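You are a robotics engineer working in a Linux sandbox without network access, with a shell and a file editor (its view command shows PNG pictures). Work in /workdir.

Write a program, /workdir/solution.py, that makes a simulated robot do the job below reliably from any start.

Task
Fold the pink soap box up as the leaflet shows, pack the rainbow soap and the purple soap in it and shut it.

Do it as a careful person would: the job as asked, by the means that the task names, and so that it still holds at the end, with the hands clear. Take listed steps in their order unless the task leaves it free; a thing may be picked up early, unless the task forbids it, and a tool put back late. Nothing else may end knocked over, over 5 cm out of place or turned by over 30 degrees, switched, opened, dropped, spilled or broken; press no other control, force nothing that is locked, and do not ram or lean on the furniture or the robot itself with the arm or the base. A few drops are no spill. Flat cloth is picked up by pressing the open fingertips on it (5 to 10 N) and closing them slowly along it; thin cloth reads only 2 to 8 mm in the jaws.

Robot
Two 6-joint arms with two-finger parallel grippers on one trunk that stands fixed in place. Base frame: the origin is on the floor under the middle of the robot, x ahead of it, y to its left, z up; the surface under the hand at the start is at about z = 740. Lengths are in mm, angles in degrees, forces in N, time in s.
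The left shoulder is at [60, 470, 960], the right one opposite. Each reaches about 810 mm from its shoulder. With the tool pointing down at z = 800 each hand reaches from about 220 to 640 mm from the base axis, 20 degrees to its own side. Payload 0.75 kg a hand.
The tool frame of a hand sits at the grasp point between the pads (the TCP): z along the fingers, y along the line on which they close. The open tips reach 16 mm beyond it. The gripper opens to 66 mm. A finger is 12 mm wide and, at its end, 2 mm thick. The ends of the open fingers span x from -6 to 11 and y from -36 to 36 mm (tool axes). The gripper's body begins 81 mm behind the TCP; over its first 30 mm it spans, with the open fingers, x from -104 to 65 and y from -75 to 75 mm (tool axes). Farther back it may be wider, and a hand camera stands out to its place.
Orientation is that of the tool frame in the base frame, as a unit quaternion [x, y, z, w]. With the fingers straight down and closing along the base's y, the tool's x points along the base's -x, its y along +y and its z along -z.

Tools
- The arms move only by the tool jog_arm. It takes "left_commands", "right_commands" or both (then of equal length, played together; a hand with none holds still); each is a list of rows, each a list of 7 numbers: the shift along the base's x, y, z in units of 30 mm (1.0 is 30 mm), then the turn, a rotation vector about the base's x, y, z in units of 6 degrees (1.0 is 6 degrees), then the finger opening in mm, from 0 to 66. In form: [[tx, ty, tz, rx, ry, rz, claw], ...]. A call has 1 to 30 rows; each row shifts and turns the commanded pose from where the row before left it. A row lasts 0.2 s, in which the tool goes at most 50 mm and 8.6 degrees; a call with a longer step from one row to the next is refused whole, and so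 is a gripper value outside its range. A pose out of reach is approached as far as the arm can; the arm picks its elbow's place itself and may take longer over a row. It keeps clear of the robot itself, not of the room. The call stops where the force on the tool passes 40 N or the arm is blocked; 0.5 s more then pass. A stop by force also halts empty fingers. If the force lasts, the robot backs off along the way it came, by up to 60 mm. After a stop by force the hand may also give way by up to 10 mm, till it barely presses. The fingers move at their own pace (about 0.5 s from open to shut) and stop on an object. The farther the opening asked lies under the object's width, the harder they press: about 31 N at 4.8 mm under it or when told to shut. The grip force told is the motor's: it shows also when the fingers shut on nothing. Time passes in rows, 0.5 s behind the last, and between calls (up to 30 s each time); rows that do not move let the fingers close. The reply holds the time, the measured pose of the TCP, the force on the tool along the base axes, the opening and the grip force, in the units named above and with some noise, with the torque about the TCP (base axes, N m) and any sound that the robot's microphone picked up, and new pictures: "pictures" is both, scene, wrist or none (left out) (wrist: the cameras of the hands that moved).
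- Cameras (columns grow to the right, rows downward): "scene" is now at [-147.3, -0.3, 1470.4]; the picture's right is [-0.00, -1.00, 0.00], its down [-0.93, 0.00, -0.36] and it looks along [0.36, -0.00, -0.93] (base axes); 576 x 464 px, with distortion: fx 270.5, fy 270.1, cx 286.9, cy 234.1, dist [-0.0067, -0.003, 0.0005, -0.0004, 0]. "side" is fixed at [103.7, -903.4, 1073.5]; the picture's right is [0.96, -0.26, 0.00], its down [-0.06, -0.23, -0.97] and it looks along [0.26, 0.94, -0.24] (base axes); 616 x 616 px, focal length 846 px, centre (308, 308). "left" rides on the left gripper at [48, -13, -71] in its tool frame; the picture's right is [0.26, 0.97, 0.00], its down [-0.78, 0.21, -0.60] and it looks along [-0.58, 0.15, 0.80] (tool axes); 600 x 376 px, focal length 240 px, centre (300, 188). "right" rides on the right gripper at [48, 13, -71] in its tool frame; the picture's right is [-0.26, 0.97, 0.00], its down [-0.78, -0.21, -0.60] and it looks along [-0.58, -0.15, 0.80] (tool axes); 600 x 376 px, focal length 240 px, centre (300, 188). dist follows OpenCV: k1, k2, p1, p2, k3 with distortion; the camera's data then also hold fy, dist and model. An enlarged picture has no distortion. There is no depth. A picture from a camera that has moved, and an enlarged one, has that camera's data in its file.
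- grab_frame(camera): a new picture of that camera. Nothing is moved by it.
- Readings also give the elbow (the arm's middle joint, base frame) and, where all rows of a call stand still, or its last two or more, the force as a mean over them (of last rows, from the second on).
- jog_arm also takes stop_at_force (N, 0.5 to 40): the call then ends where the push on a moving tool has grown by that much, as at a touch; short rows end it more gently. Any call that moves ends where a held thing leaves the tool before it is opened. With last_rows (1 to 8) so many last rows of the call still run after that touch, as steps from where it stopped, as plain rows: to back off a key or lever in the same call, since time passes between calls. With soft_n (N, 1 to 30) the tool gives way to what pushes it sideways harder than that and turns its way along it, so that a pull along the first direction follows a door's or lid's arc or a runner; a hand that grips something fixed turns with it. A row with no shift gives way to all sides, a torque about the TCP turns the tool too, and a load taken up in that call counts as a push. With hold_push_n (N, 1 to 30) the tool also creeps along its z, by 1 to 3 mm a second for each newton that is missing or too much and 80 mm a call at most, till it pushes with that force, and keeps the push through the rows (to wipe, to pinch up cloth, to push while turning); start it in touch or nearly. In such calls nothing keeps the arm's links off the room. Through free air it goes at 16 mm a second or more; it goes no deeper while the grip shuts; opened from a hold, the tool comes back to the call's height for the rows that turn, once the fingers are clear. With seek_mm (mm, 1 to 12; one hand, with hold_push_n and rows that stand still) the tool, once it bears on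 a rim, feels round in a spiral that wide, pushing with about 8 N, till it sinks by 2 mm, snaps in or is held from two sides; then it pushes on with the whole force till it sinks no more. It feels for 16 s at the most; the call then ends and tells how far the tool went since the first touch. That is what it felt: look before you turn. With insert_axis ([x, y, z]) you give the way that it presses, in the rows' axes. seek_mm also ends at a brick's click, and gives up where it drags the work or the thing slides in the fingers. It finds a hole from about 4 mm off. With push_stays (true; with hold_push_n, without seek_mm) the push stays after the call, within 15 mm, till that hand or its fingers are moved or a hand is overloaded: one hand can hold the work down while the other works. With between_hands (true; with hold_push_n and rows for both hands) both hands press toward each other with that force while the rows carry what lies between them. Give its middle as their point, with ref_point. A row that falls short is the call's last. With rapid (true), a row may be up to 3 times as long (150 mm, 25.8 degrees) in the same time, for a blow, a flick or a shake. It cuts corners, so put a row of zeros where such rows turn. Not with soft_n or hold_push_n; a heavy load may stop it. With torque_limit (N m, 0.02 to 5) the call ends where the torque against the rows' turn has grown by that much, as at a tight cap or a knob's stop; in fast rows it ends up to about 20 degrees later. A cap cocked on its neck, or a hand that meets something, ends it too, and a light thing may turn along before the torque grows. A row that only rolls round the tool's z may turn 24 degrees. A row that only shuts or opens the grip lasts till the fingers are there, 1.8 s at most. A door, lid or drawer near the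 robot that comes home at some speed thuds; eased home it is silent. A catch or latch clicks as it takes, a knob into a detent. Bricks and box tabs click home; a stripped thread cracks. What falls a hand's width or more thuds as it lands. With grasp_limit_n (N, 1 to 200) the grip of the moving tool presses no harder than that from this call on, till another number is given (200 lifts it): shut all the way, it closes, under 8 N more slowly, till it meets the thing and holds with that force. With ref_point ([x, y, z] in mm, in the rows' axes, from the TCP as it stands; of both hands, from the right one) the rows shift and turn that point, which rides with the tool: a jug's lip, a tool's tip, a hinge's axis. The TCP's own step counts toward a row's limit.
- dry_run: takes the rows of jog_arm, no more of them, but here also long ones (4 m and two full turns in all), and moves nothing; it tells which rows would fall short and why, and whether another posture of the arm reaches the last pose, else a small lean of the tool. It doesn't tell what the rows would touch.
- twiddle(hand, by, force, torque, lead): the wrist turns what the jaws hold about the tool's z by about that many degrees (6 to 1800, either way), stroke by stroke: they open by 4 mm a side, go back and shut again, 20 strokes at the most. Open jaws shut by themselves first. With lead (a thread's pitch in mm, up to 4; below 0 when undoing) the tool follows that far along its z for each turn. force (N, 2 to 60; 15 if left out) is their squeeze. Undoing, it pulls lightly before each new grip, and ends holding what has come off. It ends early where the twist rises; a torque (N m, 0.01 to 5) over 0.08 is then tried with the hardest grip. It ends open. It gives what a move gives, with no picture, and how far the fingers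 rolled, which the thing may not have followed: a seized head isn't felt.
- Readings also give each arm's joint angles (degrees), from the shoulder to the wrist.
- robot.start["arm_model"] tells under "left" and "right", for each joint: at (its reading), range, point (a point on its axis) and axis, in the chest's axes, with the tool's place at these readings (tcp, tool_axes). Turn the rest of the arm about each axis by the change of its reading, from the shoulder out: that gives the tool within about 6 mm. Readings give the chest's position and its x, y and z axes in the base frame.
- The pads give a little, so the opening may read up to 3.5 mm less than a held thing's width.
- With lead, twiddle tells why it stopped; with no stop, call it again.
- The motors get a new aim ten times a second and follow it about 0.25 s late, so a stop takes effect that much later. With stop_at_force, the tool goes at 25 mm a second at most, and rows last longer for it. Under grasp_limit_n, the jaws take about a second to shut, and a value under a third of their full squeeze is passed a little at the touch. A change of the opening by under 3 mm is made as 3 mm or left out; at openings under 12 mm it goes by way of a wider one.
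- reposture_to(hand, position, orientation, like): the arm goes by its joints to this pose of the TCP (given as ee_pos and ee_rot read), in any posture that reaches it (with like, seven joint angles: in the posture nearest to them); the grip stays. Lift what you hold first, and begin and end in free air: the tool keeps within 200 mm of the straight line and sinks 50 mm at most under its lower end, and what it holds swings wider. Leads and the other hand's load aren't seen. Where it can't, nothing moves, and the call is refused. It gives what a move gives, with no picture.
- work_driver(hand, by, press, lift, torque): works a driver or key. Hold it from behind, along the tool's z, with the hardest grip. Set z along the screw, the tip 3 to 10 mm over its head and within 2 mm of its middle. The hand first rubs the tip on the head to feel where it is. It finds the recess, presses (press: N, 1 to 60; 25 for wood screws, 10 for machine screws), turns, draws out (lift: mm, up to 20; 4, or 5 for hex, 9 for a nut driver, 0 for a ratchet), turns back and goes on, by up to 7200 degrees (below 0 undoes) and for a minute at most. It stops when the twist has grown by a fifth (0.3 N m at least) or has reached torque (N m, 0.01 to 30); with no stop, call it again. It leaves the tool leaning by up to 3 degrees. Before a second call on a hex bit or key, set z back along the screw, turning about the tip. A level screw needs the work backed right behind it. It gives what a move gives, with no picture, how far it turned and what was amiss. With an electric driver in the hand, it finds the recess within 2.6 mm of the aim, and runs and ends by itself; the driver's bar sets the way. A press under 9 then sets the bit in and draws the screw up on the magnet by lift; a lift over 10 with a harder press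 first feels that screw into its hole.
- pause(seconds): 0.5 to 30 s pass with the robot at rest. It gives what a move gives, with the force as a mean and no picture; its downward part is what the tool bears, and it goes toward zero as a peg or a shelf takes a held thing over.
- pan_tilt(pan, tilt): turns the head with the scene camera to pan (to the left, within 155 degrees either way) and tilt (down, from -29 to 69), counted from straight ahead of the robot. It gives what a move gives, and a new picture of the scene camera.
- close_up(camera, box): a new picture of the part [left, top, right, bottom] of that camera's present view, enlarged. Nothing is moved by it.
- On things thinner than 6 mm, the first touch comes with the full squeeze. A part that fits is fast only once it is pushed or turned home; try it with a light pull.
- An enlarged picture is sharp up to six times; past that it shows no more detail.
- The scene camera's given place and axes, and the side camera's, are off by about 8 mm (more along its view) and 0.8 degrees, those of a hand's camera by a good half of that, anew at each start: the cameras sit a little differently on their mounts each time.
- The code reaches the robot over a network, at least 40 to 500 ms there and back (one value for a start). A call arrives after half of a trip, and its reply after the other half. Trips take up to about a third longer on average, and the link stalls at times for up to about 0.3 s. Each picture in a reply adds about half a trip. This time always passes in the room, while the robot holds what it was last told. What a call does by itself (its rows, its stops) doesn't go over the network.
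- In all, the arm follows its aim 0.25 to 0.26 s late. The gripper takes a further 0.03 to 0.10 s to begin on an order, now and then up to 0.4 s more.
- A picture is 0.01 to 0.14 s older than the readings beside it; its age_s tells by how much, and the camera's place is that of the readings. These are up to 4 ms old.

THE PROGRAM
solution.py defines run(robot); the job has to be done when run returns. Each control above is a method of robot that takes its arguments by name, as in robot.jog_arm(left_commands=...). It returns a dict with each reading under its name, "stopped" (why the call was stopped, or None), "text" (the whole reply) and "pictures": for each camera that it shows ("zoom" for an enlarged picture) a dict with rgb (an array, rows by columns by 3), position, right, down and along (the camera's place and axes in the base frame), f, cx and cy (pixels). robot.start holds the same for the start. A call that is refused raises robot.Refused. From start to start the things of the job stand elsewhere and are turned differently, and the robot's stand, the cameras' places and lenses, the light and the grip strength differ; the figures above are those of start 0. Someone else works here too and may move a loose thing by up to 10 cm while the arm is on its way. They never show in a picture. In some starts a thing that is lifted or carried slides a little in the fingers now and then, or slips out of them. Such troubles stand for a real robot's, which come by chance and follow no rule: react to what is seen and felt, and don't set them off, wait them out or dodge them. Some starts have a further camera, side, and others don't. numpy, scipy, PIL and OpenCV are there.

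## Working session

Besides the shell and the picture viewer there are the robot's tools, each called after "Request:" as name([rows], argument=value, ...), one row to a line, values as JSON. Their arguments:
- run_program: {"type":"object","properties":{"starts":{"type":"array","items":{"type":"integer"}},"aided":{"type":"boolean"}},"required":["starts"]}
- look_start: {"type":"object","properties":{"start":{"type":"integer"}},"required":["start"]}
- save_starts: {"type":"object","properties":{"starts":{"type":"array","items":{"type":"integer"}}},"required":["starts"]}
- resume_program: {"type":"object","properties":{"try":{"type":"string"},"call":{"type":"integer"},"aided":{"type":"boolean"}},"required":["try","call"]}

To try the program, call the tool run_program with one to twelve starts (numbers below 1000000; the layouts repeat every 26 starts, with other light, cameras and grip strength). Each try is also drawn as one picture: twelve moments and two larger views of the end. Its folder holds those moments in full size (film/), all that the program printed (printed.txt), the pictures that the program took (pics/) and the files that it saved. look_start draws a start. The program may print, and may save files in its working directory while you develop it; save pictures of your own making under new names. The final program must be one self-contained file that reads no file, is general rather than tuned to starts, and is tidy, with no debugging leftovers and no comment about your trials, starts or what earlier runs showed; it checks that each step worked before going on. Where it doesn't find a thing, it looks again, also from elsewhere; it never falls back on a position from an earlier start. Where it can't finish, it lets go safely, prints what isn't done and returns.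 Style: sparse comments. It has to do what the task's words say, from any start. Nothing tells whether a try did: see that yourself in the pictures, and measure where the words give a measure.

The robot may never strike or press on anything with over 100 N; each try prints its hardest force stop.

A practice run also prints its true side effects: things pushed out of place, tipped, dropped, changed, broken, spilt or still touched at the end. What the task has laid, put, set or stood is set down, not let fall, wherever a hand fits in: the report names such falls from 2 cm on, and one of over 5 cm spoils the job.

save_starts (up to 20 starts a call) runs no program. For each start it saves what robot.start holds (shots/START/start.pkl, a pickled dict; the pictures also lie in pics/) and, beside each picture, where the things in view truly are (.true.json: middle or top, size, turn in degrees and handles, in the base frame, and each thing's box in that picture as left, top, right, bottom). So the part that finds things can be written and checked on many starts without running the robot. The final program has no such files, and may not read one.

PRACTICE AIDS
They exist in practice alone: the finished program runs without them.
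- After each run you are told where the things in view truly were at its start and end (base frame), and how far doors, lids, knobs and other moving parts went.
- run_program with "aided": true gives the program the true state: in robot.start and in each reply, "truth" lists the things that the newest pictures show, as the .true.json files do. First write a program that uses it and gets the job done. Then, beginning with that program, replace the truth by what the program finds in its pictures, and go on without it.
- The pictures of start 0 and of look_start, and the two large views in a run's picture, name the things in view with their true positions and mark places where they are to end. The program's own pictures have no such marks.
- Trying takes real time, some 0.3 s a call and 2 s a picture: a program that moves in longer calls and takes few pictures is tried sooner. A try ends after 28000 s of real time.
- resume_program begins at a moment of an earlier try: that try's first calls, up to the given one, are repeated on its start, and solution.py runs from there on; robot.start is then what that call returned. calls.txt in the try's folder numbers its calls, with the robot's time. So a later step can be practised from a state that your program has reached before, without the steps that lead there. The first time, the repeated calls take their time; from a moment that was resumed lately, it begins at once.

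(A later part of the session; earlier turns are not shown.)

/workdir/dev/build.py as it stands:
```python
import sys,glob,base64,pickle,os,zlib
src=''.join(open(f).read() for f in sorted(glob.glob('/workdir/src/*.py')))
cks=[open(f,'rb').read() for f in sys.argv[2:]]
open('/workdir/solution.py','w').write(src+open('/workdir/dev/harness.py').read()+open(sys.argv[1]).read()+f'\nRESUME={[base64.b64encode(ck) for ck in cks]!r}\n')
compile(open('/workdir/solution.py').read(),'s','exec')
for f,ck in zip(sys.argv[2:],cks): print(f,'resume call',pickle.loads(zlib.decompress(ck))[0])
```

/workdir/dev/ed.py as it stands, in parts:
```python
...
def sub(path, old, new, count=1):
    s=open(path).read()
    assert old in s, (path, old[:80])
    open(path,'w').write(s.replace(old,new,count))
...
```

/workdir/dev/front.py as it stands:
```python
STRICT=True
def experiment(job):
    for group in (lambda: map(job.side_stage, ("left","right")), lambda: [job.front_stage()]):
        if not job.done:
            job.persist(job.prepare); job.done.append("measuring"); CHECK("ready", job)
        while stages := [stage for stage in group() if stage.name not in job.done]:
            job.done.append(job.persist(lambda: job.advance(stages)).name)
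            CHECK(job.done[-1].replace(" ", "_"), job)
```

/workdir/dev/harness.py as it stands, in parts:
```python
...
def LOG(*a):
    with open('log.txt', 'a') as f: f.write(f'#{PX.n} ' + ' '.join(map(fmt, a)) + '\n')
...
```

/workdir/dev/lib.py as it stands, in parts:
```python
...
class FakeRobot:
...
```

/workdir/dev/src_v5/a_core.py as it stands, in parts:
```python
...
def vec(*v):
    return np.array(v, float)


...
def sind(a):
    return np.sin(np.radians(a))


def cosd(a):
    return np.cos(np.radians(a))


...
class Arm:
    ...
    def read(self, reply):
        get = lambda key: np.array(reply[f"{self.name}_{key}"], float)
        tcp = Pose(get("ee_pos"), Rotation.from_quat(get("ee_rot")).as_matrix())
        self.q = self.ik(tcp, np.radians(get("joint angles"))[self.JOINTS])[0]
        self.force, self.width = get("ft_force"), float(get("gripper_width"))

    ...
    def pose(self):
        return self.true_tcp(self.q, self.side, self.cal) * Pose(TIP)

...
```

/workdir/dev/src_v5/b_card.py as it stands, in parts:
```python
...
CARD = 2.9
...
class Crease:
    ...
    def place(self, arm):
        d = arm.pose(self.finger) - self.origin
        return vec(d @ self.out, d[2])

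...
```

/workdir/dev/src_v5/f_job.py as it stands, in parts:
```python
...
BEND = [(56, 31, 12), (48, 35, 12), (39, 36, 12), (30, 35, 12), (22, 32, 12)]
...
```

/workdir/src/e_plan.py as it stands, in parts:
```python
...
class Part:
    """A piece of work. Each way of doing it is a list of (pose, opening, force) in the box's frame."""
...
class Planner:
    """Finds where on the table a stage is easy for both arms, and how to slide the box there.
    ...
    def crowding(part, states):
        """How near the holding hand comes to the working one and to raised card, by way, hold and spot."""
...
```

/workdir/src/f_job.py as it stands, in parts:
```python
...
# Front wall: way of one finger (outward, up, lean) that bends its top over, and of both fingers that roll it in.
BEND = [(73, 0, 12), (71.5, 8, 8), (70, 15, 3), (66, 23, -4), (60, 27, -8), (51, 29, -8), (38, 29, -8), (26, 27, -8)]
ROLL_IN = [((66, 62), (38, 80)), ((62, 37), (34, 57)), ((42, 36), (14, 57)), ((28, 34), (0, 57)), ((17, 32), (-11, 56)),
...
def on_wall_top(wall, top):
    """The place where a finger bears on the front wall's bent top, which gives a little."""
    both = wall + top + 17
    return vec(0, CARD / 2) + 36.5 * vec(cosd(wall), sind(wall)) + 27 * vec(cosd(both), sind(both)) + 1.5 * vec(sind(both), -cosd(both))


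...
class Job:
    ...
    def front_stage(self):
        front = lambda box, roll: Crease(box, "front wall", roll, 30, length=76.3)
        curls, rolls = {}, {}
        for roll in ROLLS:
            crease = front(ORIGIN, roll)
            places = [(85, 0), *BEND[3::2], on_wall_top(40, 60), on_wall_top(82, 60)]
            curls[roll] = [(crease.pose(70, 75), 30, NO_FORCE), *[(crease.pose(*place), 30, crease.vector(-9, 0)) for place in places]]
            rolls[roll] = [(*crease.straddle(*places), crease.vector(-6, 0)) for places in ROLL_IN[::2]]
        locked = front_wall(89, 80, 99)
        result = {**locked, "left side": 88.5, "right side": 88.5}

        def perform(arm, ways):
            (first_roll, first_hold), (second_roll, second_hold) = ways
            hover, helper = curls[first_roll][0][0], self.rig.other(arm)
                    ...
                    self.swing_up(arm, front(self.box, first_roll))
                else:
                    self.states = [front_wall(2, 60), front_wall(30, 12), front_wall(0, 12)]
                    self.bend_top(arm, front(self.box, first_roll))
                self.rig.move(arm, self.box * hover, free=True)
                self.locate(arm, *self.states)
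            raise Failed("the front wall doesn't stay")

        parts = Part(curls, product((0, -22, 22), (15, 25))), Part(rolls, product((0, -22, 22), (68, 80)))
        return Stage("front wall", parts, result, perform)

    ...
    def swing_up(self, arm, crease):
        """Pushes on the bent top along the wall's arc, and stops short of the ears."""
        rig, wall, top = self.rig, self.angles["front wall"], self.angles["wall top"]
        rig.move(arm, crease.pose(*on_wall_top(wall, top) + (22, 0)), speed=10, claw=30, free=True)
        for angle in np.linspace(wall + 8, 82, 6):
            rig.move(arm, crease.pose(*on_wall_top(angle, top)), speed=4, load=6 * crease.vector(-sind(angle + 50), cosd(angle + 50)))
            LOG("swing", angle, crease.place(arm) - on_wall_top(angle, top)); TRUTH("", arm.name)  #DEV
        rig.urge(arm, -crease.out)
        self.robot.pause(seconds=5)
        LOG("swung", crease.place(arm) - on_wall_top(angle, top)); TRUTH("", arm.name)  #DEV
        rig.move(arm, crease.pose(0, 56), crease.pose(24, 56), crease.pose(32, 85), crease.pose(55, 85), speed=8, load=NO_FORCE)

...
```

```bash
cd /workdir && cat src/c_vision.py src/d_calib.py; cat dev/t2.py; cat dev/show.sh
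```

```text
FITS = []  #DEV
def sample(image, uv):
    uv = uv.astype(np.float32)
    return cv2.remap(image.astype(np.float32), uv[..., 0], uv[..., 1], cv2.INTER_LINEAR, borderValue=(np.nan,) * 4)


def chroma(rgb):
    r, g, b = np.moveaxis(np.log(rgb + 8), -1, 0)
    return r + b - 2 * g, r - b


class View:
    """A picture, white-balanced by the table's grey."""

    def __init__(self, picture, grey=None):
        self.rgb, self.f = picture["rgb"], picture["f"]
        self.centre = vec(picture["cx"], picture["cy"]) - 0.5
        axes = np.stack([picture["right"], picture["down"], picture["along"]], 1)
        self.pose = Pose(picture["position"], Rotation.from_matrix(axes).as_matrix())
        smooth = cv2.GaussianBlur(self.rgb * np.float32(1 if grey is None else 150 / grey), (0, 0), 0.7)
        self.light = smooth.mean(2)
        self.red = smooth[..., 0] + smooth[..., 2] - 2 * smooth[..., 1]
        self.magenta, self.warm = chroma(cv2.blur(smooth, (3, 3)))
        least = np.interp(self.rgb[..., 0], (225, 250), (0.15, 0.06))  # overexposed card is paler
        self.pink = (self.magenta > least) & (self.warm > 0.03) & (self.light > 35)
        self.card = np.where(self.pink, 1.0, np.where(self.light < 70, 0.0, -1.0))

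    def hide_fingers(self, hand, opening):
        """The fingers mirror the card's colour."""
        points = hand_points(round(opening), 999)
        points = points[(points[:, 2] > -90) & (points[:, 0] < 29) & (np.abs(points[:, 1]) < 70)]
        hulls = [cv2.convexHull(self.project(hand(points[points[:, 1] * s >= 0])).astype(np.float32)) for s in (1, -1)]
        hidden = (cv2.dilate(fill(self.light.shape, hulls), np.ones((9, 9))) > 0) & (self.light < 85)
        self.light[hidden] = self.pink[hidden] = self.card[hidden] = 0

    def hide_soap(self, top):
        corners = top(np.array(list(product((-0.55, 0.55), (-0.55, 0.55), (0, -1.1)))) * SOAP)
        hidden = fill(self.light.shape, [cv2.convexHull(self.project(corners).astype(np.float32))]) > 0
        self.light[hidden] = self.pink[hidden] = self.card[hidden] = 0

    def pixels(self, local):
        return self.centre + self.f * local[..., :2] / np.maximum(local[..., 2:], 1)

    def project(self, points):
        return self.pixels(self.pose.inv()(points))

    def from_above(self, image, plane, x, y):
        """The picture as it falls on a grid in a plane."""
        return sample(image, self.project(plane(np.stack([*np.meshgrid(x, y, indexing="ij"), 0 * np.outer(x, y)], -1))))

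    def grey_at(self, points):
        uv = self.project(points)[None]
        usable = sample(self.card, uv)[0] < -0.5
        return np.median(sample(self.rgb, uv)[0][usable], 0) if usable.any() else None


def finger_corners(view, light, mount):
    """The two end corners of each open finger, from a picture with a light ground behind them."""
    found = []
    for y in (-33, 33):
        uv = view.pixels(mount.inv()(TIP + [[5, y, 0], [-5, y, 0], [0, y, -16]]))
        u, v = uv[:2].mean(0).astype(int) - 50
        patch = cv2.resize(light[v:v + 100, u:u + 100], None, fx=4, fy=4, interpolation=cv2.INTER_CUBIC)
        dark, bright = np.percentile(patch, [5, 65])
        _, labels, stats, _ = cv2.connectedComponentsWithStats((patch < dark + 0.45 * (bright - dark)).astype(np.uint8))
        points = (np.argwhere(labels == 1 + stats[1:, 4].argmax())[:, ::-1] + 0.5) / 4 - 0.5 + (u, v)
        along = unit(uv[0] - uv[1])
        out = vec(along[1], -along[0])
        out *= np.sign(out @ (uv[0] - uv[2]))
        for direction in (out + 0.9 * along, out - 0.3 * along):
            reach = points @ direction
            found.append(points[reach > reach.max() - 0.25].mean(0))
    return np.array(found)


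def faces(view, frames):
    """The same frames, each raised to the face that the camera sees."""
    return {name: frame * Pose((0, 0, CARD * (frame.inv()(view.pose.p)[2] > CARD / 2))) for name, frame in frames.items()}


def fill(shape, polygons):
    mask = np.zeros(shape, np.uint8)
    for polygon in polygons:
        if len(polygon) > 2:
            cv2.fillPoly(mask, [np.round(polygon * 16).astype(np.int32)], 1, shift=4)
    return mask


def facing(view, box, angles):
    """The surfaces that are turned toward the camera, each with its panel and that panel's frame as the camera has it."""
    return [(index, frame, outline, normal, kind)
            for index, (name, frame) in enumerate(panel_frames(view.pose.inv() * box, angles).items())
            for outline, normal, kind in surfaces(name) if frame.R @ normal @ frame(outline[0]) < -1e-3]


def silhouette(view, box, angles):
    """Where the picture would be pink."""
    nearest, pink = np.zeros(view.light.shape), np.zeros(view.light.shape, bool)
    for _, frame, outline, normal, kind in facing(view, box, angles):
        outline, normal = frame(outline), frame.R @ normal
        found = cv2.findNonZero(fill(pink.shape, [view.pixels(outline[outline[:, 2] > 15])]))
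        if found is not None:
            u, v = found.reshape(-1, 2).T
            nearness = ((np.c_[u, v] - view.centre) @ normal[:2] / view.f + normal[2]) / (normal @ outline[0])
            front = nearness > nearest[v, u]
            nearest[v[front], u[front]], pink[v[front], u[front]] = nearness[front], kind == "pink"
    return pink


def explained(view, box, angles):
    return view.card[silhouette(view, box, angles)].sum()


def likeliest_angle(view, box, angles, name, candidates):
    """The crease's angle that best explains where the picture is pink. Ties go to the angle expected."""
    expected = angles.get(name, 0)
    return max(candidates, key=lambda a: explained(view, box, {**angles, name: a}) - 4 * abs(a - expected))


def outline_match(view, box, angles):
    """The share of the model's outline, where the robot doesn't hide it, that has card inside and none outside."""
    around = lambda mask, size: cv2.dilate(mask.astype(np.uint8), np.ones((size, size))) > 0
    outside = around(~around(silhouette(view, box, angles), 5), 5)
    outline = around(outside, 3) & around(~outside, 3) & ~around(view.card == 0, 9)
    return (around(view.card > 0, 11) & around(view.card < 0, 11))[outline].sum() / (outline.sum() + 1)


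def find_box(view, angles, last, turns, cell=3.0):
    """Rough pose of the box in an overview, by its outline; dark parts may hide it."""
    x, y, half = np.arange(0, 800, cell), np.arange(-600, 600, cell), int(250 / cell)
    top = np.pad(np.nan_to_num(view.from_above(view.card, flat_pose(0, 0, 0), x, y)), half)
    best, near = (0.0, None), last.p[:2]
    for yaw in last.yaw + np.arange(-turns, turns, 3):
        polygons = []
        for name, face in faces(view, panel_frames(flat_pose(*near, yaw), angles)).items():
            rays = face(PANELS[name].rim) - view.pose.p
            on_table = view.pose.p + rays * (TABLE - view.pose.p[2]) / rays[:, 2:]
            polygons.append((on_table[:, :2] - near)[:, ::-1] / cell + half)
        shape = fill((2 * half + 1,) * 2, polygons).astype(np.float32)
        match = cv2.matchTemplate(top, 2 * shape - cv2.dilate(shape, np.ones((9, 9))), cv2.TM_CCORR) / shape.sum()
        i, j = np.unravel_index(match.argmax(), match.shape)
        if match[i, j] > best[0]:
            best = (match[i, j], flat_pose(x[i], y[j], yaw))
    LOG("find_box", best[0], best[1] and (*best[1].p[:2], best[1].yaw))  #DEV
    return best[1] if best[0] > 0.3 else None


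def match_edges(view, box, angles, reach):
    """Searches across the model's outline for where the card ends.

    Gives for each point found its panel, its place in the flat blank, its pixel and the outline's normal there.
    """
    parts = []
    for index, frame, outline, _, kind in facing(view, box, angles):
        if kind != "cut":
            ahead = np.roll(outline, -1, 0)
            point = (outline + ahead) / 2
            parts.append(np.c_[np.full(len(point), index), point, frame(point)[:, 2],
                               view.pixels(frame(point)), view.pixels(frame(ahead))])
    panel, flat, depth, uv, ahead = np.split(np.concatenate(parts), [1, 4, 5, 7], 1)
    normal = (ahead - uv)[:, ::-1] * (-1, 1) / (np.linalg.norm(ahead - uv, axis=1, keepdims=True) + 1e-9)
    pink = silhouette(view, box, angles)
    across = lambda *steps: sample(pink, uv[:, None] + normal[:, None] * vec(*steps)[:, None])
    normal *= np.where(across(2) > 0.5, -1, 1)
    clear = (np.abs(across(-4, -1, 1.5, 5) - (1, 1, 0, 0)).max(1) < 0.5) & (depth[:, 0] > 20)
    if not clear.any():
        return [], [], [], []
    panel, flat, uv, normal = panel[clear, 0].astype(int), flat[clear], uv[clear], normal[clear]
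    steps = np.arange(-reach - 6, reach + 6.1, 0.5)
    line = uv[:, None] + normal[:, None] * steps[:, None]
    red, light, pink = (sample(image, line) for image in (view.red, view.light, view.pink))
    drop = red[:, 10:-14] - red[:, 14:-10] + 0.3 * np.maximum(light[:, 10:-14] - light[:, 14:-10], 0)
    clean = (pink[:, 6:-18] > 0.5) & (pink[:, 20:-4] < 0.5) & (light[:, 20:-4] > 0.45 * light[:, 6:-18])
    drop = np.where(clean & np.isfinite(drop), drop, 0)
    i, j = np.arange(len(uv)), drop.argmax(1).clip(1, drop.shape[1] - 2)
    before, peak, after = drop[i, j - 1], drop[i, j], drop[i, j + 1]
    shift = steps[12:-12][j] + 0.5 * np.clip((after - before) / (2 * (2 * peak - before - after) + 1e-6), -0.5, 0.5)
    return [column[peak > 8] for column in (panel, flat, uv + normal * shift[:, None], normal)]


def fit_box(view, guess, angles, spread, loose=(), reaches=(30, 20, 12, 8, 5, 3, 3)):
    """Refines the pose and the bent creases. Gives both, the number of edge points that agree, and their information."""
    creases = [name for name in PANELS if angles.get(name) or name in loose]
    moved_by = np.array([[hangs_on(name, crease) for crease in creases] for name in PANELS])
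    spread = np.r_[spread[:3], np.radians(np.r_[spread[3:], [12 if name in loose else 2 for name in creases]])]
    box, bends, to_camera = guess, np.zeros(len(creases)), view.pose.inv()
    bent = lambda: {name: angles.get(name, 0) + bend for name, bend in zip(creases, np.degrees(bends))}
    for reach in reaches:
        panel, flat, seen, normal = match_edges(view, box, bent(), reach)
        if len(panel) < 15:
            return guess, angles, 0, None
        for _ in range(3):
            frames = panel_frames(box, bent())
            R, p = np.array([f.R for f in frames.values()]), np.array([f.p for f in frames.values()])
            world = np.einsum("nij,nj->ni", R[panel], flat) + p[panel]
            local = to_camera(world)
            error = ((view.pixels(local) - seen) * normal).sum(1)
            slope = view.f / local[:, 2:] * np.c_[normal, -(normal * local[:, :2]).sum(1) / local[:, 2]] @ view.pose.R.T
            swings = [np.cross(world - frames[name](PANELS[name].crease), slope) @ frames[name].R @ PANELS[name].axis
                      * moved_by[panel, k] for k, name in enumerate(creases)]
            J = np.column_stack([slope, np.cross(world - box.p, slope), *swings])
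            weight = 1 / (1 + (error / max(0.6, reach / 5)) ** 2) / max(1, reach / 4) ** 2
            information = J.T @ (J * weight[:, None])
            step = -np.linalg.solve(information + np.diag(spread ** -2),
                                    J.T @ (weight * error) + np.r_[guess.to(box), bends] / spread ** 2)
            box, bends = box.step(step[:6]), bends + step[6:]
    return box, bent(), int((np.abs(error) < 1).sum()), information


def track_box(view, box, angles, loose):
    """Fits the box from near and from farther off. Gives pose and creases, or None if neither fit explains the picture."""
    for name in loose:
        angles = {**angles, name: likeliest_angle(view, box, angles, name, np.arange(0, angles[name] + 30, 5))}
    fits = []
    for spread, reaches, favour in ((vec(5, 5, 1.5, 0.4, 0.4, 1.5), (10, 7, 5, 3, 3), 1.25),
                                    (vec(15, 15, 1.5, 0.4, 0.4, 5), (30, 20, 12, 8, 5, 3, 3), 1)):
        found, bent, count, _ = fit_box(view, box, angles, spread, loose, reaches)
        agreement = outline_match(view, found, bent)
        if count >= 15 and agreement > 0.75 and np.linalg.norm(found.p - box.p) < 30:
            fits.append((favour * agreement * count, found, bent))
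        FITS.append((count, agreement))  #DEV
    return max(fits, key=lambda fit: fit[0])[1:] if fits else None


def soap_print(name, cell):
    """The colours of a soap's top."""
    x, y = np.meshgrid(*[np.arange(-int(size / cell), int(size / cell) + 1) * cell for size in SOAP[:2] / 2], indexing="ij")
    if name == "purple soap":
        rgb = np.where(np.abs(x)[..., None] < 15.5, (205, 200, 175), (135, 85, 175))
    else:
        colours = vec((105, 55, 150), (45, 80, 170), (60, 135, 70), (220, 190, 50), (220, 120, 40), (190, 50, 45), (210,) * 3)
        ring = np.digitize(np.hypot(x, y + 13.5), (8, 11.7, 15.4, 19.1, 22.8, 26.5))
        rgb = colours[np.where(y > -13.5, ring, 6)]
    return np.dstack(chroma(cv2.GaussianBlur(rgb.astype(np.float32), (0, 0), 1.2 / cell)))


def find_soap(view, name, near, span):
    """Pose of the middle of a soap's top, searched in the plane of a pose; None if it isn't there."""
    colours = np.dstack([view.magenta, view.warm]) * (view.light > 45)[..., None]
    for cell, span, turns in ((2.5, span, range(0, 360, 10)), (0.8, 6, range(-8, 9))):
        template, results = soap_print(name, cell), []
        places = np.arange(-span, span + cell, cell)
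        x, y = (places[0] + (np.arange(len(places) + size - 1) - size // 2) * cell for size in template.shape[:2])
        for angle in turns:
            plane = near * Pose((0, 0, 0), turn(UP, angle))
            seen = np.nan_to_num(view.from_above(colours, plane, x, y))
            shared, own = (cv2.matchTemplate(a, b, cv2.TM_CCORR) / (template ** 2).sum()
                           for a, b in ((seen, template), (seen ** 2, np.ones_like(template))))
            gain = np.clip(shared, 0.45, 1.2)  # glare pales the print
            misfit = (own - 2 * gain * shared) / gain ** 2 + 1
            i, j = np.unravel_index(misfit.argmin(), misfit.shape)
            results.append((misfit[i, j], plane * Pose((places[i], places[j], 0))))
        misfit, near = min(results, key=lambda result: result[0])
    LOG("soap", name, round(100 * misfit), near.p, near.yaw)  #DEV
    return near if misfit < 0.5 else None


class Room:
    """Distances to the robot's platform, to low things like the board and to tall ones like the leaflet."""

    CELL, PLATFORM = 4.0, (172, 830)

    def __init__(self, view, box, angles, soaps, on_table):
        self.on_table = on_table
        x, y = np.arange(0, 800, self.CELL), np.arange(-700, 700, self.CELL)
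        top = lambda image: np.nan_to_num(view.from_above(image, flat_pose(0, 0, 0), x, y))
        grown = lambda mask, by: ndimage.distance_transform_edt(~mask) * self.CELL < by
        shade = cv2.GaussianBlur(np.log(view.light + 8), (0, 0), 1)
        edges = top(np.hypot(*np.gradient(shade))) > 0.03
        low = (top(view.warm) > 0.2) & (top(view.magenta) < 0.05)
        card = grown(top(silhouette(view, box, angles)) > 0.5, 20)
        for soap in soaps:
            spot = np.hypot(x[:, None] - soap.p[0], y - soap.p[1]) < 46
            low, card = (low & ~spot, card | spot) if card[spot].mean() > 0.3 else (low | spot, card)
        low = ndimage.binary_opening(low, np.ones((5, 5)))
        robot = ndimage.binary_opening(top(view.light) < 70, np.ones((4, 4)))
        tall = edges & (x[:, None] > 330) & ~grown(low | robot, 32) & ~card
        patches, _ = ndimage.label(grown(tall, 20))
        tall &= np.bincount(patches[tall], minlength=patches.max() + 1)[patches] > 40
        tall = ~grown(~grown(tall, 60), 60) | tall | (x[:, None] > 760)
        self.low, self.tall = (ndimage.distance_transform_edt(~mask) * self.CELL for mask in (low, tall))

    def overhang(self, points):
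        """How far points may lie beyond the table's near edge, which the platform hides."""
        y = np.arange(-700, 700, 10)
        edge = (self.on_table[:, :1] + 0.27 * np.abs(self.on_table[:, 1:2] - y)).min(0) - 10
        return np.interp(points[..., 1], y, np.minimum(edge, 235)) - points[..., 0]

    def to_platform(self, points):
        return np.maximum(points[..., 0] - self.PLATFORM[0], points[..., 2] - self.PLATFORM[1])

    def clearance(self, points):
        x, y, z = np.moveaxis(points, -1, 0)
        height, column = z - TABLE, np.clip((y + 702) / self.CELL, 0, self.low.shape[1] - 1).astype(int)
        at = lambda table, x: table[np.clip(x / self.CELL + 0.5, 0, len(table) - 1).astype(int), column]
        platform = np.where(height > 12, self.to_platform(points), np.inf)
        leaning_back = at(self.tall, x - 0.4 * height)
        return np.minimum(np.minimum(np.maximum(at(self.low, x), height - 30), leaning_back), platform)


def viewpoint(arm, point, R):
    """A pose from which the hand's camera sees the point clear of the fingers, or None."""
    p = point - R @ (vec(45, 0, -87) + 230 * unit((-0.35, 0, 1)))
    p = np.clip(p, (270, -np.inf, TABLE + 90), (450, np.inf, np.inf)) + np.outer(np.arange(0, 250, 10), (0, arm.sign, 0))
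    q = arm.postures(p, np.tile(R, (len(p), 1, 1)))[0]
    usable = (q[:, 2] > 28) & (q[:, 2] < 150) & (q[:, 4] > 18) & (q[:, 4] < 120) & (np.abs(q[:, 5]) < 160)
    return Pose(p[usable.argmax()], R) if usable.any() else None


def calibrate(rig, blank):
    """Fits joint zeros and camera mounts of both arms to pictures of the blank. Gives the blank's pose."""
    shots, fingers = [], []
    table = [(x, y, TABLE) for x in range(260, 540, 10) for y in range(-100, 450, 10)]
    for arm in rig.arms:
        s, views, arm.cal = arm.sign, [], Arm.CAL_MEAN.copy()
        for heading, lean, roll in ((50, 5, 0), (90, 35, 0), (90, 40, 80), (100, 20, 30), (10, 30, 0),
                                    (10, 35, -70), (50, 40, -80), (60, 10, 50)):
            pose = viewpoint(arm, blank((0, 20, 0)), aim(-s * heading, lean, -s * roll))
            if pose is None:
                continue
            rig.travel(arm, pose, claw=66)
            if rig.grey.get(arm.name) is None:
                rig.grey[arm.name] = rig.grab(arm).grey_at(table)
            view = rig.grab(arm)
            views.append(view)
            found, _, count, information = fit_box(view, blank, {}, vec(20, 20, 10, 4, 4, 5),
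                                                   reaches=(45, 30, 20, 12, 8, 5, 3, 3))
            LOG("shot", arm.name, count, found.p - blank.p, view.grey_at(table))  #DEV
            if count > 70:
                spread = np.linalg.inv(information + 1e-4 * np.eye(6)) * 0.4 ** 2
                spread += np.diag(np.r_[[0.7] * 3, np.radians([0.15] * 3)] ** 2)
                shots.append((arm, arm.q, arm.side, arm.mount(view), view.pose.inv() * found,
                              np.linalg.cholesky(np.linalg.inv(spread)).T))
        if sum(shot[0] is arm for shot in shots) < 3:
            raise Failed(f"the {arm.name} camera doesn't see the blank well")
        ground = np.percentile([view.light for view in views], 80, axis=0)
        fingers.append((view, arm.mount(view), finger_corners(view, ground, arm.mount(view))))
        rig.park(arm)
    corners = TIP + [[x, y, 0] for y in (-33, 33) for x in (5, -5)]

    def unpack(x):
        cals = [Arm.CAL_MEAN + Arm.CAL_SD * part for part in np.split(x[3:], 2)]
        return flat_pose(blank.p[0] + x[0], blank.p[1] + x[1], blank.yaw + x[2] / 3), dict(zip(rig.arms, cals))

    def errors(x):
        pose, cals = unpack(x)
        parts = [weight @ pose.to(arm.camera(mount, q, side, cals[arm]) * seen)
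                 for arm, q, side, mount, seen, weight in shots]
        for cal, (view, mount, seen) in zip(cals.values(), fingers):
            camera = mount.step(np.r_[cal[14:17], np.radians(cal[17:])])
            parts.append((view.pixels(camera.inv()(corners)) - seen).ravel() / 0.5)
        return np.concatenate(parts + [x[3:]])

    fit = least_squares(errors, np.zeros(3 + 2 * len(Arm.CAL_SD)), loss="soft_l1", f_scale=2.5)
    pose, cals = unpack(fit.x)
    for arm in rig.arms:
        arm.cal = cals[arm]
    LOG("calib", len(shots), fit.cost, pose.p, pose.yaw, [a.cal for a in rig.arms], fit.fun[6 * len(shots):][:16])  #DEV
    return pose
exec(open('/workdir/dev/lib.py').read())
class Rm(Room):
    def __init__(s,n):
        T=truth(n);x,y=np.arange(0,800,4.),np.arange(-700,700,4.);P=np.stack(np.meshgrid(x,y,indexing='ij'),-1)
        a,b=T['rainbow soap'],T['purple soap'];c=(vec(*a['centre'])+b['centre'])[:2]/2;Rr=turn(UP,a['yaw']-4)[:2,:2]
        l=np.abs((P-c)@Rr);low=(l[...,0]<62)&(l[...,1]<102)
        lx,ly,lyaw=LEAF[n];l=(P-(lx,ly))@turn(UP,lyaw)[:2,:2];tall=(np.abs(l[...,0])<205)&(l[...,1]>0)|(x[:,None]>760)
        s.low,s.tall=(ndimage.distance_transform_edt(~m)*4 for m in(low,tall))
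        t=T['pink soap box'];s.on_table=flat_pose(*t['centre'][:2],t['yaw'])(card_points({}))
        s.soaps={k:Pose((*T[k]['centre'][:2],767),turn(UP,T[k]['yaw'])) for k in SOAP_PLACES}
# middle of the leaflet's front edge, read off the top views
LEAF={0:(555,65,-86),1:(565,325,-103),2:(597,190,-88),3:(610,300,-95),4:(600,330,-95),5:(612,280,-86),6:(585,195,-77),7:(660,60,-85),8:(655,110,-90),9:(638,-50,-94),10:(648,270,-87),11:(605,0,-83),12:(690,215,-77),13:(552,140,-90),14:(610,-100,-103),15:(620,60,-104),16:(610,135,-75),17:(640,150,-103),18:(630,-50,-86),19:(620,-80,-97),20:(632,70,-90),21:(625,15,-94),22:(618,240,-97),23:(640,160,-103),24:(635,255,-77),25:(622,90,-90)}
_c=Planner.crowding;_C={}
def cached(part,states):
    key=(repr([sorted(x.items()) for x in states]),repr(part.spots),repr([k[0].p.round() for w in part.ways.values() for k in w]))
    if key not in _C:_C[key]=_c(part,states)
    return _C[key]
Planner.crowding=staticmethod(cached)
def sim(n):
    job=Job(FakeRobot(n));job.rig.room=Rm(n);job.soaps=job.rig.room.soaps;t=truth(n)['pink soap box'];job.box=flat_pose(*t['centre'][:2],t['yaw'])
    hands='left','right';out=[];t0=time.time()
    for group in (lambda: map(job.side_stage, hands), lambda: [job.front_stage()], lambda: map(job.wing_stage, hands),lambda: [job.flap_stage()], lambda: [job.packing_stage()]):
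        while stages:=[s for s in group() if s.name not in job.done]:
            for k in range(8):
                try:stage,choice,slide=job.planner.plan(stages,job.box,job.angles,.05*k)
                except Failed as e:print(n,*out,'FAILED',e);return
                if choice:break
                LOG('slide',slide[0].label,len(slide[1]));job.box=slide[1][-1]
            c=job.planner.assess(stage,vec(*job.box.p[:2],job.box.yaw)[None],job.angles,1.3)[0][0]
            out.append(f"{'>'*k}{''.join(w[0] for w in stage.name.split())}:{choice[0].name[0].upper()}({job.box.p[0]:.0f},{job.box.p[1]:.0f},{job.box.yaw:.0f}){c:.2f}")
            job.done.append(stage.name);job.angles.update(stage.result)
    print(n,*out,f'{time.time()-t0:.0f}s',flush=True)
if __name__=='__main__':
    QUIET=len(sys.argv)>2
    for n in map(int,sys.argv[1:]):sim(n)
n=$(ls -d /workdir/runs/* | tail -1 | sed 's/.*runs\///;s/_.*//')
for d in /workdir/runs/${n}_*; do echo "=== $(basename $d)"; grep -v "shot\|find_box\|^#[0-9]* soap [rp]\|calib\| plan " $d/log.txt | tail -n ${1:-200} | cut -c1-${2:-200}; done
```

```bash
cd /workdir && nproc && (for n in 22 7 25 0; do timeout 500 python3 dev/t2.py $n $n 2>&1 | tail -1 & done; wait); python3 dev/build.py dev/front.py; cat dev/lib.py
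```

```text
2
0 >rs:R(320,-20,-52)0.23 >>ls:R(380,40,78)0.46 FAILED there is no place within reach for the front wall
22 >>rs:L(360,160,22)0.35 >ls:R(360,120,72)0.69 FAILED there is no place within reach for the front wall
25 >>rs:L(400,80,63)0.20 >ls:R(420,0,83)0.38 FAILED there is no place within reach for the front wall
7 >>rs:L(340,160,28)0.30 >ls:R(360,100,78)0.67 FAILED there is no place within reach for the front wall
import glob,pickle,json,time,sys
exec(''.join(open(f).read() for f in sorted(glob.glob('/workdir/src/*.py'))))
np.set_printoptions(precision=1,suppress=True,linewidth=200)
def fmt(a):
    if isinstance(a,(float,np.floating)):return f'{a:.2f}' if abs(a)<1 else f'{a:.1f}'
    if isinstance(a,(list,tuple)):return '['+' '.join(map(fmt,a))+']'
    if isinstance(a,dict):return '{'+' '.join(f'{k}:{fmt(v)}' for k,v in a.items())+'}'
    return str(a)
QUIET=False
def LOG(*a):
    if not QUIET:print(' '.join(map(fmt,a)))
def TRUTH(*a):pass
def load(f):
    d=json.load(open(f[:-4]+'.json'));d['rgb']=cv2.imread(f)[...,::-1].copy();return d
def truth(s):
    T={}
    for f in glob.glob(f'/workdir/shots/{s}/pics/*.true.json'):
        d=json.load(open(f))
        for x in (d['things'] if isinstance(d,dict) else d): T[x['name']]=x
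    return T
class FakeRobot:
    def __init__(s,n=9):s.start=pickle.load(open(f'/workdir/shots/{n}/start.pkl','rb'))
def balanced(pic):
    return View(pic,View(pic).grey_at([(x, y, TABLE) for x in range(260, 560, 10) for y in range(-300, 560, 10)]))
def restore(f):
    import zlib
    h=open('/workdir/dev/harness.py').read();exec(h[h.index('def enc'):h.index('def CHECK')],globals())
    n,arms,state,cams,room,grey,seen=pickle.loads(zlib.decompress(open(f,'rb').read()))
    job=Job(FakeRobot());job.rig.room,job.rig.grey=dec(room),grey;job.__dict__.update(dec(state))
    for a,d in zip(job.rig.arms,arms):a.__dict__.update(dec(d))
    return job
_P={}
def kept(run,n):
    h=open('/workdir/dev/harness.py').read();exec(h[h.index('def enc'):h.index('def CHECK')],globals())
    pose,box,angles,grey,*more=pickle.load(open(f'/workdir/runs/{run}/o{n:04d}.pkl','rb'))
    if run not in _P:_P[run]={f:cv2.resize(cv2.imread(f),(60,38),interpolation=3).astype(float) for f in glob.glob(f'/workdir/runs/{run}/pics/*t.png')}
    o=cv2.resize(cv2.imread(f'/workdir/runs/{run}/o{n:04d}.jpg'),(60,38),interpolation=3)
    f=min(_P[run],key=lambda f:np.abs(_P[run][f]-o).mean())
    v=View(load(f),grey[f[:-4].split('_')[-1]]);v.pose=dec(pose);v.more=[dec(m) for m in more[:2]];nm=f[:-4].split('_')[-1]
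    if len(more)>2: p,R,w=more[2][nm];hand=Pose(p,R)
    else:
        s=-1 if nm=='left' else 1;R=np.array([[0.26*-s,.97,0],[-.78,.21*-s,-.6],[-.58,.15*-s,.8]]).T
        hand,w=v.pose*Pose([48,13*s,-71],Rotation.from_matrix(R).as_matrix()).inv()*Pose(TIP),32
    v.hide_fingers(hand,w)
    return v,dec(box),angles
```

```bash
cd /workdir && cat > dev/t13.py <<'E'
exec(open('/workdir/dev/lib.py').read())
job=Job(FakeRobot(0))
job.angles={'left side':79,'right side':79,**{f'{h} {e} ear':86 for h in('left','right') for e in('front','back')}}
st=job.front_stage()
states=job.angles,{**job.angles,**st.result}
for part in st.parts:
    c=Planner.crowding(part,states)
    print(c.shape,part.spots,[np.isfinite(c[k]).any(1).sum() for k in range(2)], np.isfinite(c).sum((0,1)))
print(on_wall_top(40,60),on_wall_top(82,60))
E
python3 dev/t13.py; grep -n "def front_stage" -A16 dev/src_v5/f_job.py; grep -n "^BEND\|^SWING" -A1 dev/src_v5/f_job.py; grep -n "parts = Part" dev/src_v5/f_job.py
```

```text
(2, 192, 6) [(0, 15), (0, 25), (-22, 15), (-22, 25), (22, 15), (22, 25)] [np.int64(0), np.int64(0)] [0 0 0 0 0 0]
(2, 192, 6) [(0, 68), (0, 80), (-22, 68), (-22, 80), (22, 68), (22, 80)] [np.int64(64), np.int64(64)] [ 90 118  80 118  80 118]
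[17.  49.6] [-19.6  48.7]
298:    def front_stage(self):
299-        front = lambda box, roll: Crease(box, "front wall", roll, 30, length=76.3)
300-        curls, rolls = {}, {}
301-        for roll in ROLLS:
302-            crease = front(ORIGIN, roll)
303-            curls[roll] = [(crease.pose(70, 70), 30, NO_FORCE), (crease.pose(85, 0), 30, crease.vector(-10, 0)),
304-                           *[(crease.pose(*place), 30, crease.vector(-8, 0)) for place in (BEND + SWING)[1::2]]]
305-            rolls[roll] = [(*crease.straddle(*places), crease.vector(-6, 0)) for places in ROLL_IN[::2]]
306-        creases = "front wall", "wall top", "inner wall"
307-        states = [dict(zip(creases, angles)) for angles in ((0, 0, 0), (6, 50, 7), (52, 12, 3), (51, 52, 8), (53, 48, 55), (89, 80, 99))]
308-        result = {**states[-1], "left side": 88.5, "right side": 88.5}
309-
310-        def perform(arm, ways):
311-            (first_roll, first_hold), (second_roll, second_hold) = ways
312-            self.set_to(arm, curls[first_roll][0][0], 30, first_hold, *creases)
313-            for _ in range(5):
314-                wall, top, inner = (self.angles.setdefault(name, 0) for name in creases)
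7:BEND = [(56, 31, 12), (48, 35, 12), (39, 36, 12), (30, 35, 12), (22, 32, 12)]
8:SWING = [(16, 41, 12), (5, 47, 14), (-8, 49, 16), (-17, 48, 16), (-23, 45, 16)]
9-ROLL_IN = [((60, 62), (32, 80)), ((57, 37), (29, 57)), ((42, 36), (14, 57)), ((28, 34), (0, 57)), ((17, 32), (-11, 56)),
329:        parts = Part(curls, product((0, -22, 22), (20, 30, 40))), Part(rolls, product((0, -22, 22), (68, 80)))
```

```bash
cd /workdir && cat > dev/t13.py <<'E'
exec(open('/workdir/dev/lib.py').read())
job=Job(FakeRobot(0))
job.angles={'left side':79,'right side':79,**{f'{h} {e} ear':86 for h in('left','right') for e in('front','back')}}
st=job.front_stage()
states=job.angles,{**job.angles,**st.result}
keys=st.parts[0].ways[90]
spots=[(0,y) for y in (15,25,32,40,46,60,70)]
for k in keys:
    c=Planner.crowding(Part({0:[k]},spots),states)
    print(k[0].p, np.isfinite(c).sum((0,1)))
E
python3 dev/t13.py; sed -n 315,375p dev/src_v5/f_job.py
```

```text
[  -0.  -106.8   78.1] [ 98  98 117 117 119 135 140]
[  -0.  -121.8    3.1] [ 78  84 102 108 114 141 154]
[  -0.  -102.5   22. ] [ 9 18 42 45 50 77 92]
[ -0.  -87.6  26.9] [ 2  3 10 21 21 54 64]
[ -0.  -62.6  24.9] [ 0  0  1  4  4 14 32]
[ -0.  -53.9  52.8] [13 17 26 36 43 75 96]
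[ -0.  -17.2  51.8] [ 0  1  1  4  8 27 36]
                if wall > 80 and inner > 80:
                    return self.angles.update(result)
                if wall > 30 and top > 30:
                    self.ways = arm.name, ways; CHECK("curled", self)  #DEV
                    self.hold(self.rig.other(arm), second_hold)
                    self.roll_in(arm, front(self.box, second_roll))
                    self.angles.update(result)
                    self.locate(arm, **states[-1])
                else:
                    self.hold(self.rig.other(arm), first_hold)
                    self.curl(arm, front(self.box, first_roll))
                    self.locate(arm, **states[3])
            raise Failed("the front wall doesn't stay")

        parts = Part(curls, product((0, -22, 22), (20, 30, 40))), Part(rolls, product((0, -22, 22), (68, 80)))
        return Stage("front wall", parts, result, perform, states)

    def curl(self, arm, crease):
        """Bends the front wall's top up while the wall still lies flat, then swings both over."""
        rig = self.rig
        if self.angles["front wall"] > 30:
            rig.move(arm, crease.pose(-10, 85), crease.pose(-5, 45), speed=12, claw=30)
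            rig.move(arm, *[crease.pose(*place) for place in ((12, 36), (26, 20), (33, 4))], speed=5, load=-10 * UP)
            self.robot.pause(seconds=5)
            rig.move(arm, crease.pose(30, 60), crease.pose(88, 60), speed=12, load=NO_FORCE)
        if self.angles["wall top"] < 20:
            self.pry(arm, crease, 10, 48, 47)
        rig.move(arm, crease.pose(84, 8), speed=12, claw=30)
        rig.move(arm, crease.pose(79, 0), speed=6, load=-2 * UP)
        rows = []
        for a in (4, 8, 12, 18, 24, 30):
            z = max(76 * sind(a) - 5 - 0.15 * a, 0)
            rows += arm.rows([crease.pose(crease.touching(a, z) - 1.5 - a / 30, z)], 5, load=crease.vector(-3, 1))
        rig.send({arm: rows})
        TRUTH("raised", arm.name)  #DEV
        for way in (BEND, SWING):
            for place in way:
                rig.servo(arm, crease.pose(*place), 14, tolerance=3, tries=2)
                LOG(place, crease.place(arm), rig.servoed); TRUTH("", arm.name)  #DEV
            self.robot.pause(seconds=3)
        rig.move(arm, crease.pose(-8, 60, 18), crease.pose(6, 80, 20), crease.pose(40, 88, 20), speed=10, load=NO_FORCE)

    def roll_in(self, arm, crease):
        """Takes the curled wall between the fingers, draws it down into the box and squeezes till the tabs click."""
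        rig = self.rig
        pose, opening = crease.straddle(*ROLL_IN[0])
        rig.travel(arm, pose, claw=opening)
        for places in ROLL_IN[1:]:
            pose, opening = crease.straddle(*places)
            miss = rig.servo(arm, pose, 12, opening, 2, 3)
            LOG(places, crease.out @ (arm.pose.p - pose.p), arm.pose.p[2] - pose.p[2], arm.width - opening, rig.servoed); TRUTH("", arm.name)  #DEV
            if miss > 11:
                raise Failed("the front wall jams")
        clicks = 0
        for middle, lean, opening in [(-9, 0, 24), (-7, 0, 0), (-5, 15, 0), (-4, 0, 0), (-5, 15, 0), (-4, -6, 0)] * 3:
            pose = Pose(crease.origin + crease.vector(middle, 9), crease.leaning(lean))
            with suppress(Slipped):
                clicks += rig.send({arm: arm.rows([pose], 3, opening, -14 * UP) + arm.stay(2)})["text"].count("click")
            LOG("rock", middle, lean, arm.pose.p[2] - TABLE, arm.width, clicks); TRUTH("", arm.name)  #DEV
            if clicks >= 2:
                break
```

```bash
cd /workdir && cat dev/ed.py && python3 - <<'E'
exec(open('/workdir/dev/ed.py').read())
sub(F,'(51, 29, -8), (38, 29, -8), (26, 27, -8)]','(51, 29, -6), (38, 29, 3), (26, 27, 10)]')
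sub(F,'''    return vec(0, CARD / 2) + 36.5 * vec(cosd(wall), sind(wall)) + 27 * vec(cosd(both), sind(both)) + 1.5 * vec(sind(both), -cosd(both))''',
'''    u, z = 36.5 * vec(cosd(wall), sind(wall)) + 27 * vec(cosd(both), sind(both)) + CARD / 2 * vec(sind(both), 1 - cosd(both))
    return vec(u, z, 12 + wall / 10)''')
sub(F,'"""The place where a finger bears on the front wall\'s bent top, which gives a little."""','"""The place and lean of a finger that bears on the front wall\'s bent top, which gives a little."""')
sub(F,'on_wall_top(wall, top) + (22, 0)','on_wall_top(wall, top) + (22, 0, 0)')
sub(F,'LOG("swing", angle, crease.place(arm) - on_wall_top(angle, top))','LOG("swing", angle, crease.place(arm) - on_wall_top(angle, top)[:2])')
sub(F,'LOG("swung", crease.place(arm) - on_wall_top(angle, top))','LOG("swung", crease.place(arm) - on_wall_top(angle, top)[:2])')
sub(F,'crease.pose(0, 56), crease.pose(24, 56), crease.pose(32, 85)','crease.pose(0, 56, 18), crease.pose(24, 56), crease.pose(32, 85)')
sub(F,'product((0, -22, 22), (15, 25))), Part(rolls','product((0, -22, 22), (24, 32, 40))), Part(rolls')
sub(F,'*BEND[3::2], on_wall_top','*BEND[3::2], BEND[4], on_wall_top')
E
python3 dev/t13.py;(for n in 22 7 25 0; do timeout 500 python3 dev/t2.py $n $n 2>&1 | tail -1 & done; wait)
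```

```text
A,B,C,D,E,F=['/workdir/src/'+n+'.py' for n in ('a_core','b_card','c_vision','d_calib','e_plan','f_job')]
def sub(path, old, new, count=1):
    s=open(path).read()
    assert old in s, (path, old[:80])
    open(path,'w').write(s.replace(old,new,count))
def between(path, a, b, new):
    s=open(path).read()
    i=s.index(a);j=s.index(b,i+1) if b else len(s)
    open(path,'w').write(s[:i]+new+s[j:])
[  -0.  -106.8   78.1] [ 98  98 117 117 119 135 140]
[  -0.  -121.8    3.1] [ 78  84 102 108 114 141 154]
[  -0.  -102.5   22. ] [ 9 18 42 45 50 77 92]
[ -0.  -87.6  27.4] [ 2  6 10 21 27 56 65]
[ -0.  -62.7  29.6] [ 2  4 11 22 30 62 81]
[ -0.  -96.6  24.9] [ 3  8 18 27 38 66 77]
[ -0.  -54.1  53.8] [21 31 38 47 58 89 98]
[ -0.  -17.8  53.8] [ 1  3  6 15 19 44 53]
0 >rs:R(320,-20,-52)0.23 >>ls:R(380,40,78)0.46 >fw:L(380,60,158)0.06 >llw:R(460,0,98)0.08 >rlw:L(440,0,78)0.24 >lf:L(420,0,-2)0.06 >sal:R(380,40,-2)0.18 100s
22 >>rs:L(360,160,22)0.35 >ls:R(360,120,72)0.69 >fw:L(340,180,152)0.21 >llw:L(320,180,-128)0.10 >rlw:L(440,100,62)0.31 >lf:L(340,80,-18)0.17 >sal:R(340,60,2)0.24 100s
7 >>rs:L(340,160,28)0.30 >ls:R(360,100,78)0.67 >fw:L(400,140,128)0.23 >llw:L(320,180,-132)0.06 >rlw:L(440,80,58)0.24 >lf:L(320,80,-42)0.15 >sal:R(380,40,-2)0.18 95s
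25 >>rs:L(400,80,63)0.20 >ls:R(420,0,83)0.38 >fw:L(400,80,163)0.03 >llw:R(480,-20,103)0.03 >rlw:L(480,20,73)0.19 >lf:L(420,0,-7)0.07 >sal:R(380,20,3)0.19 95s
```

```bash
cd /workdir && python3 dev/build.py dev/front.py
```

```text
(no output)
```

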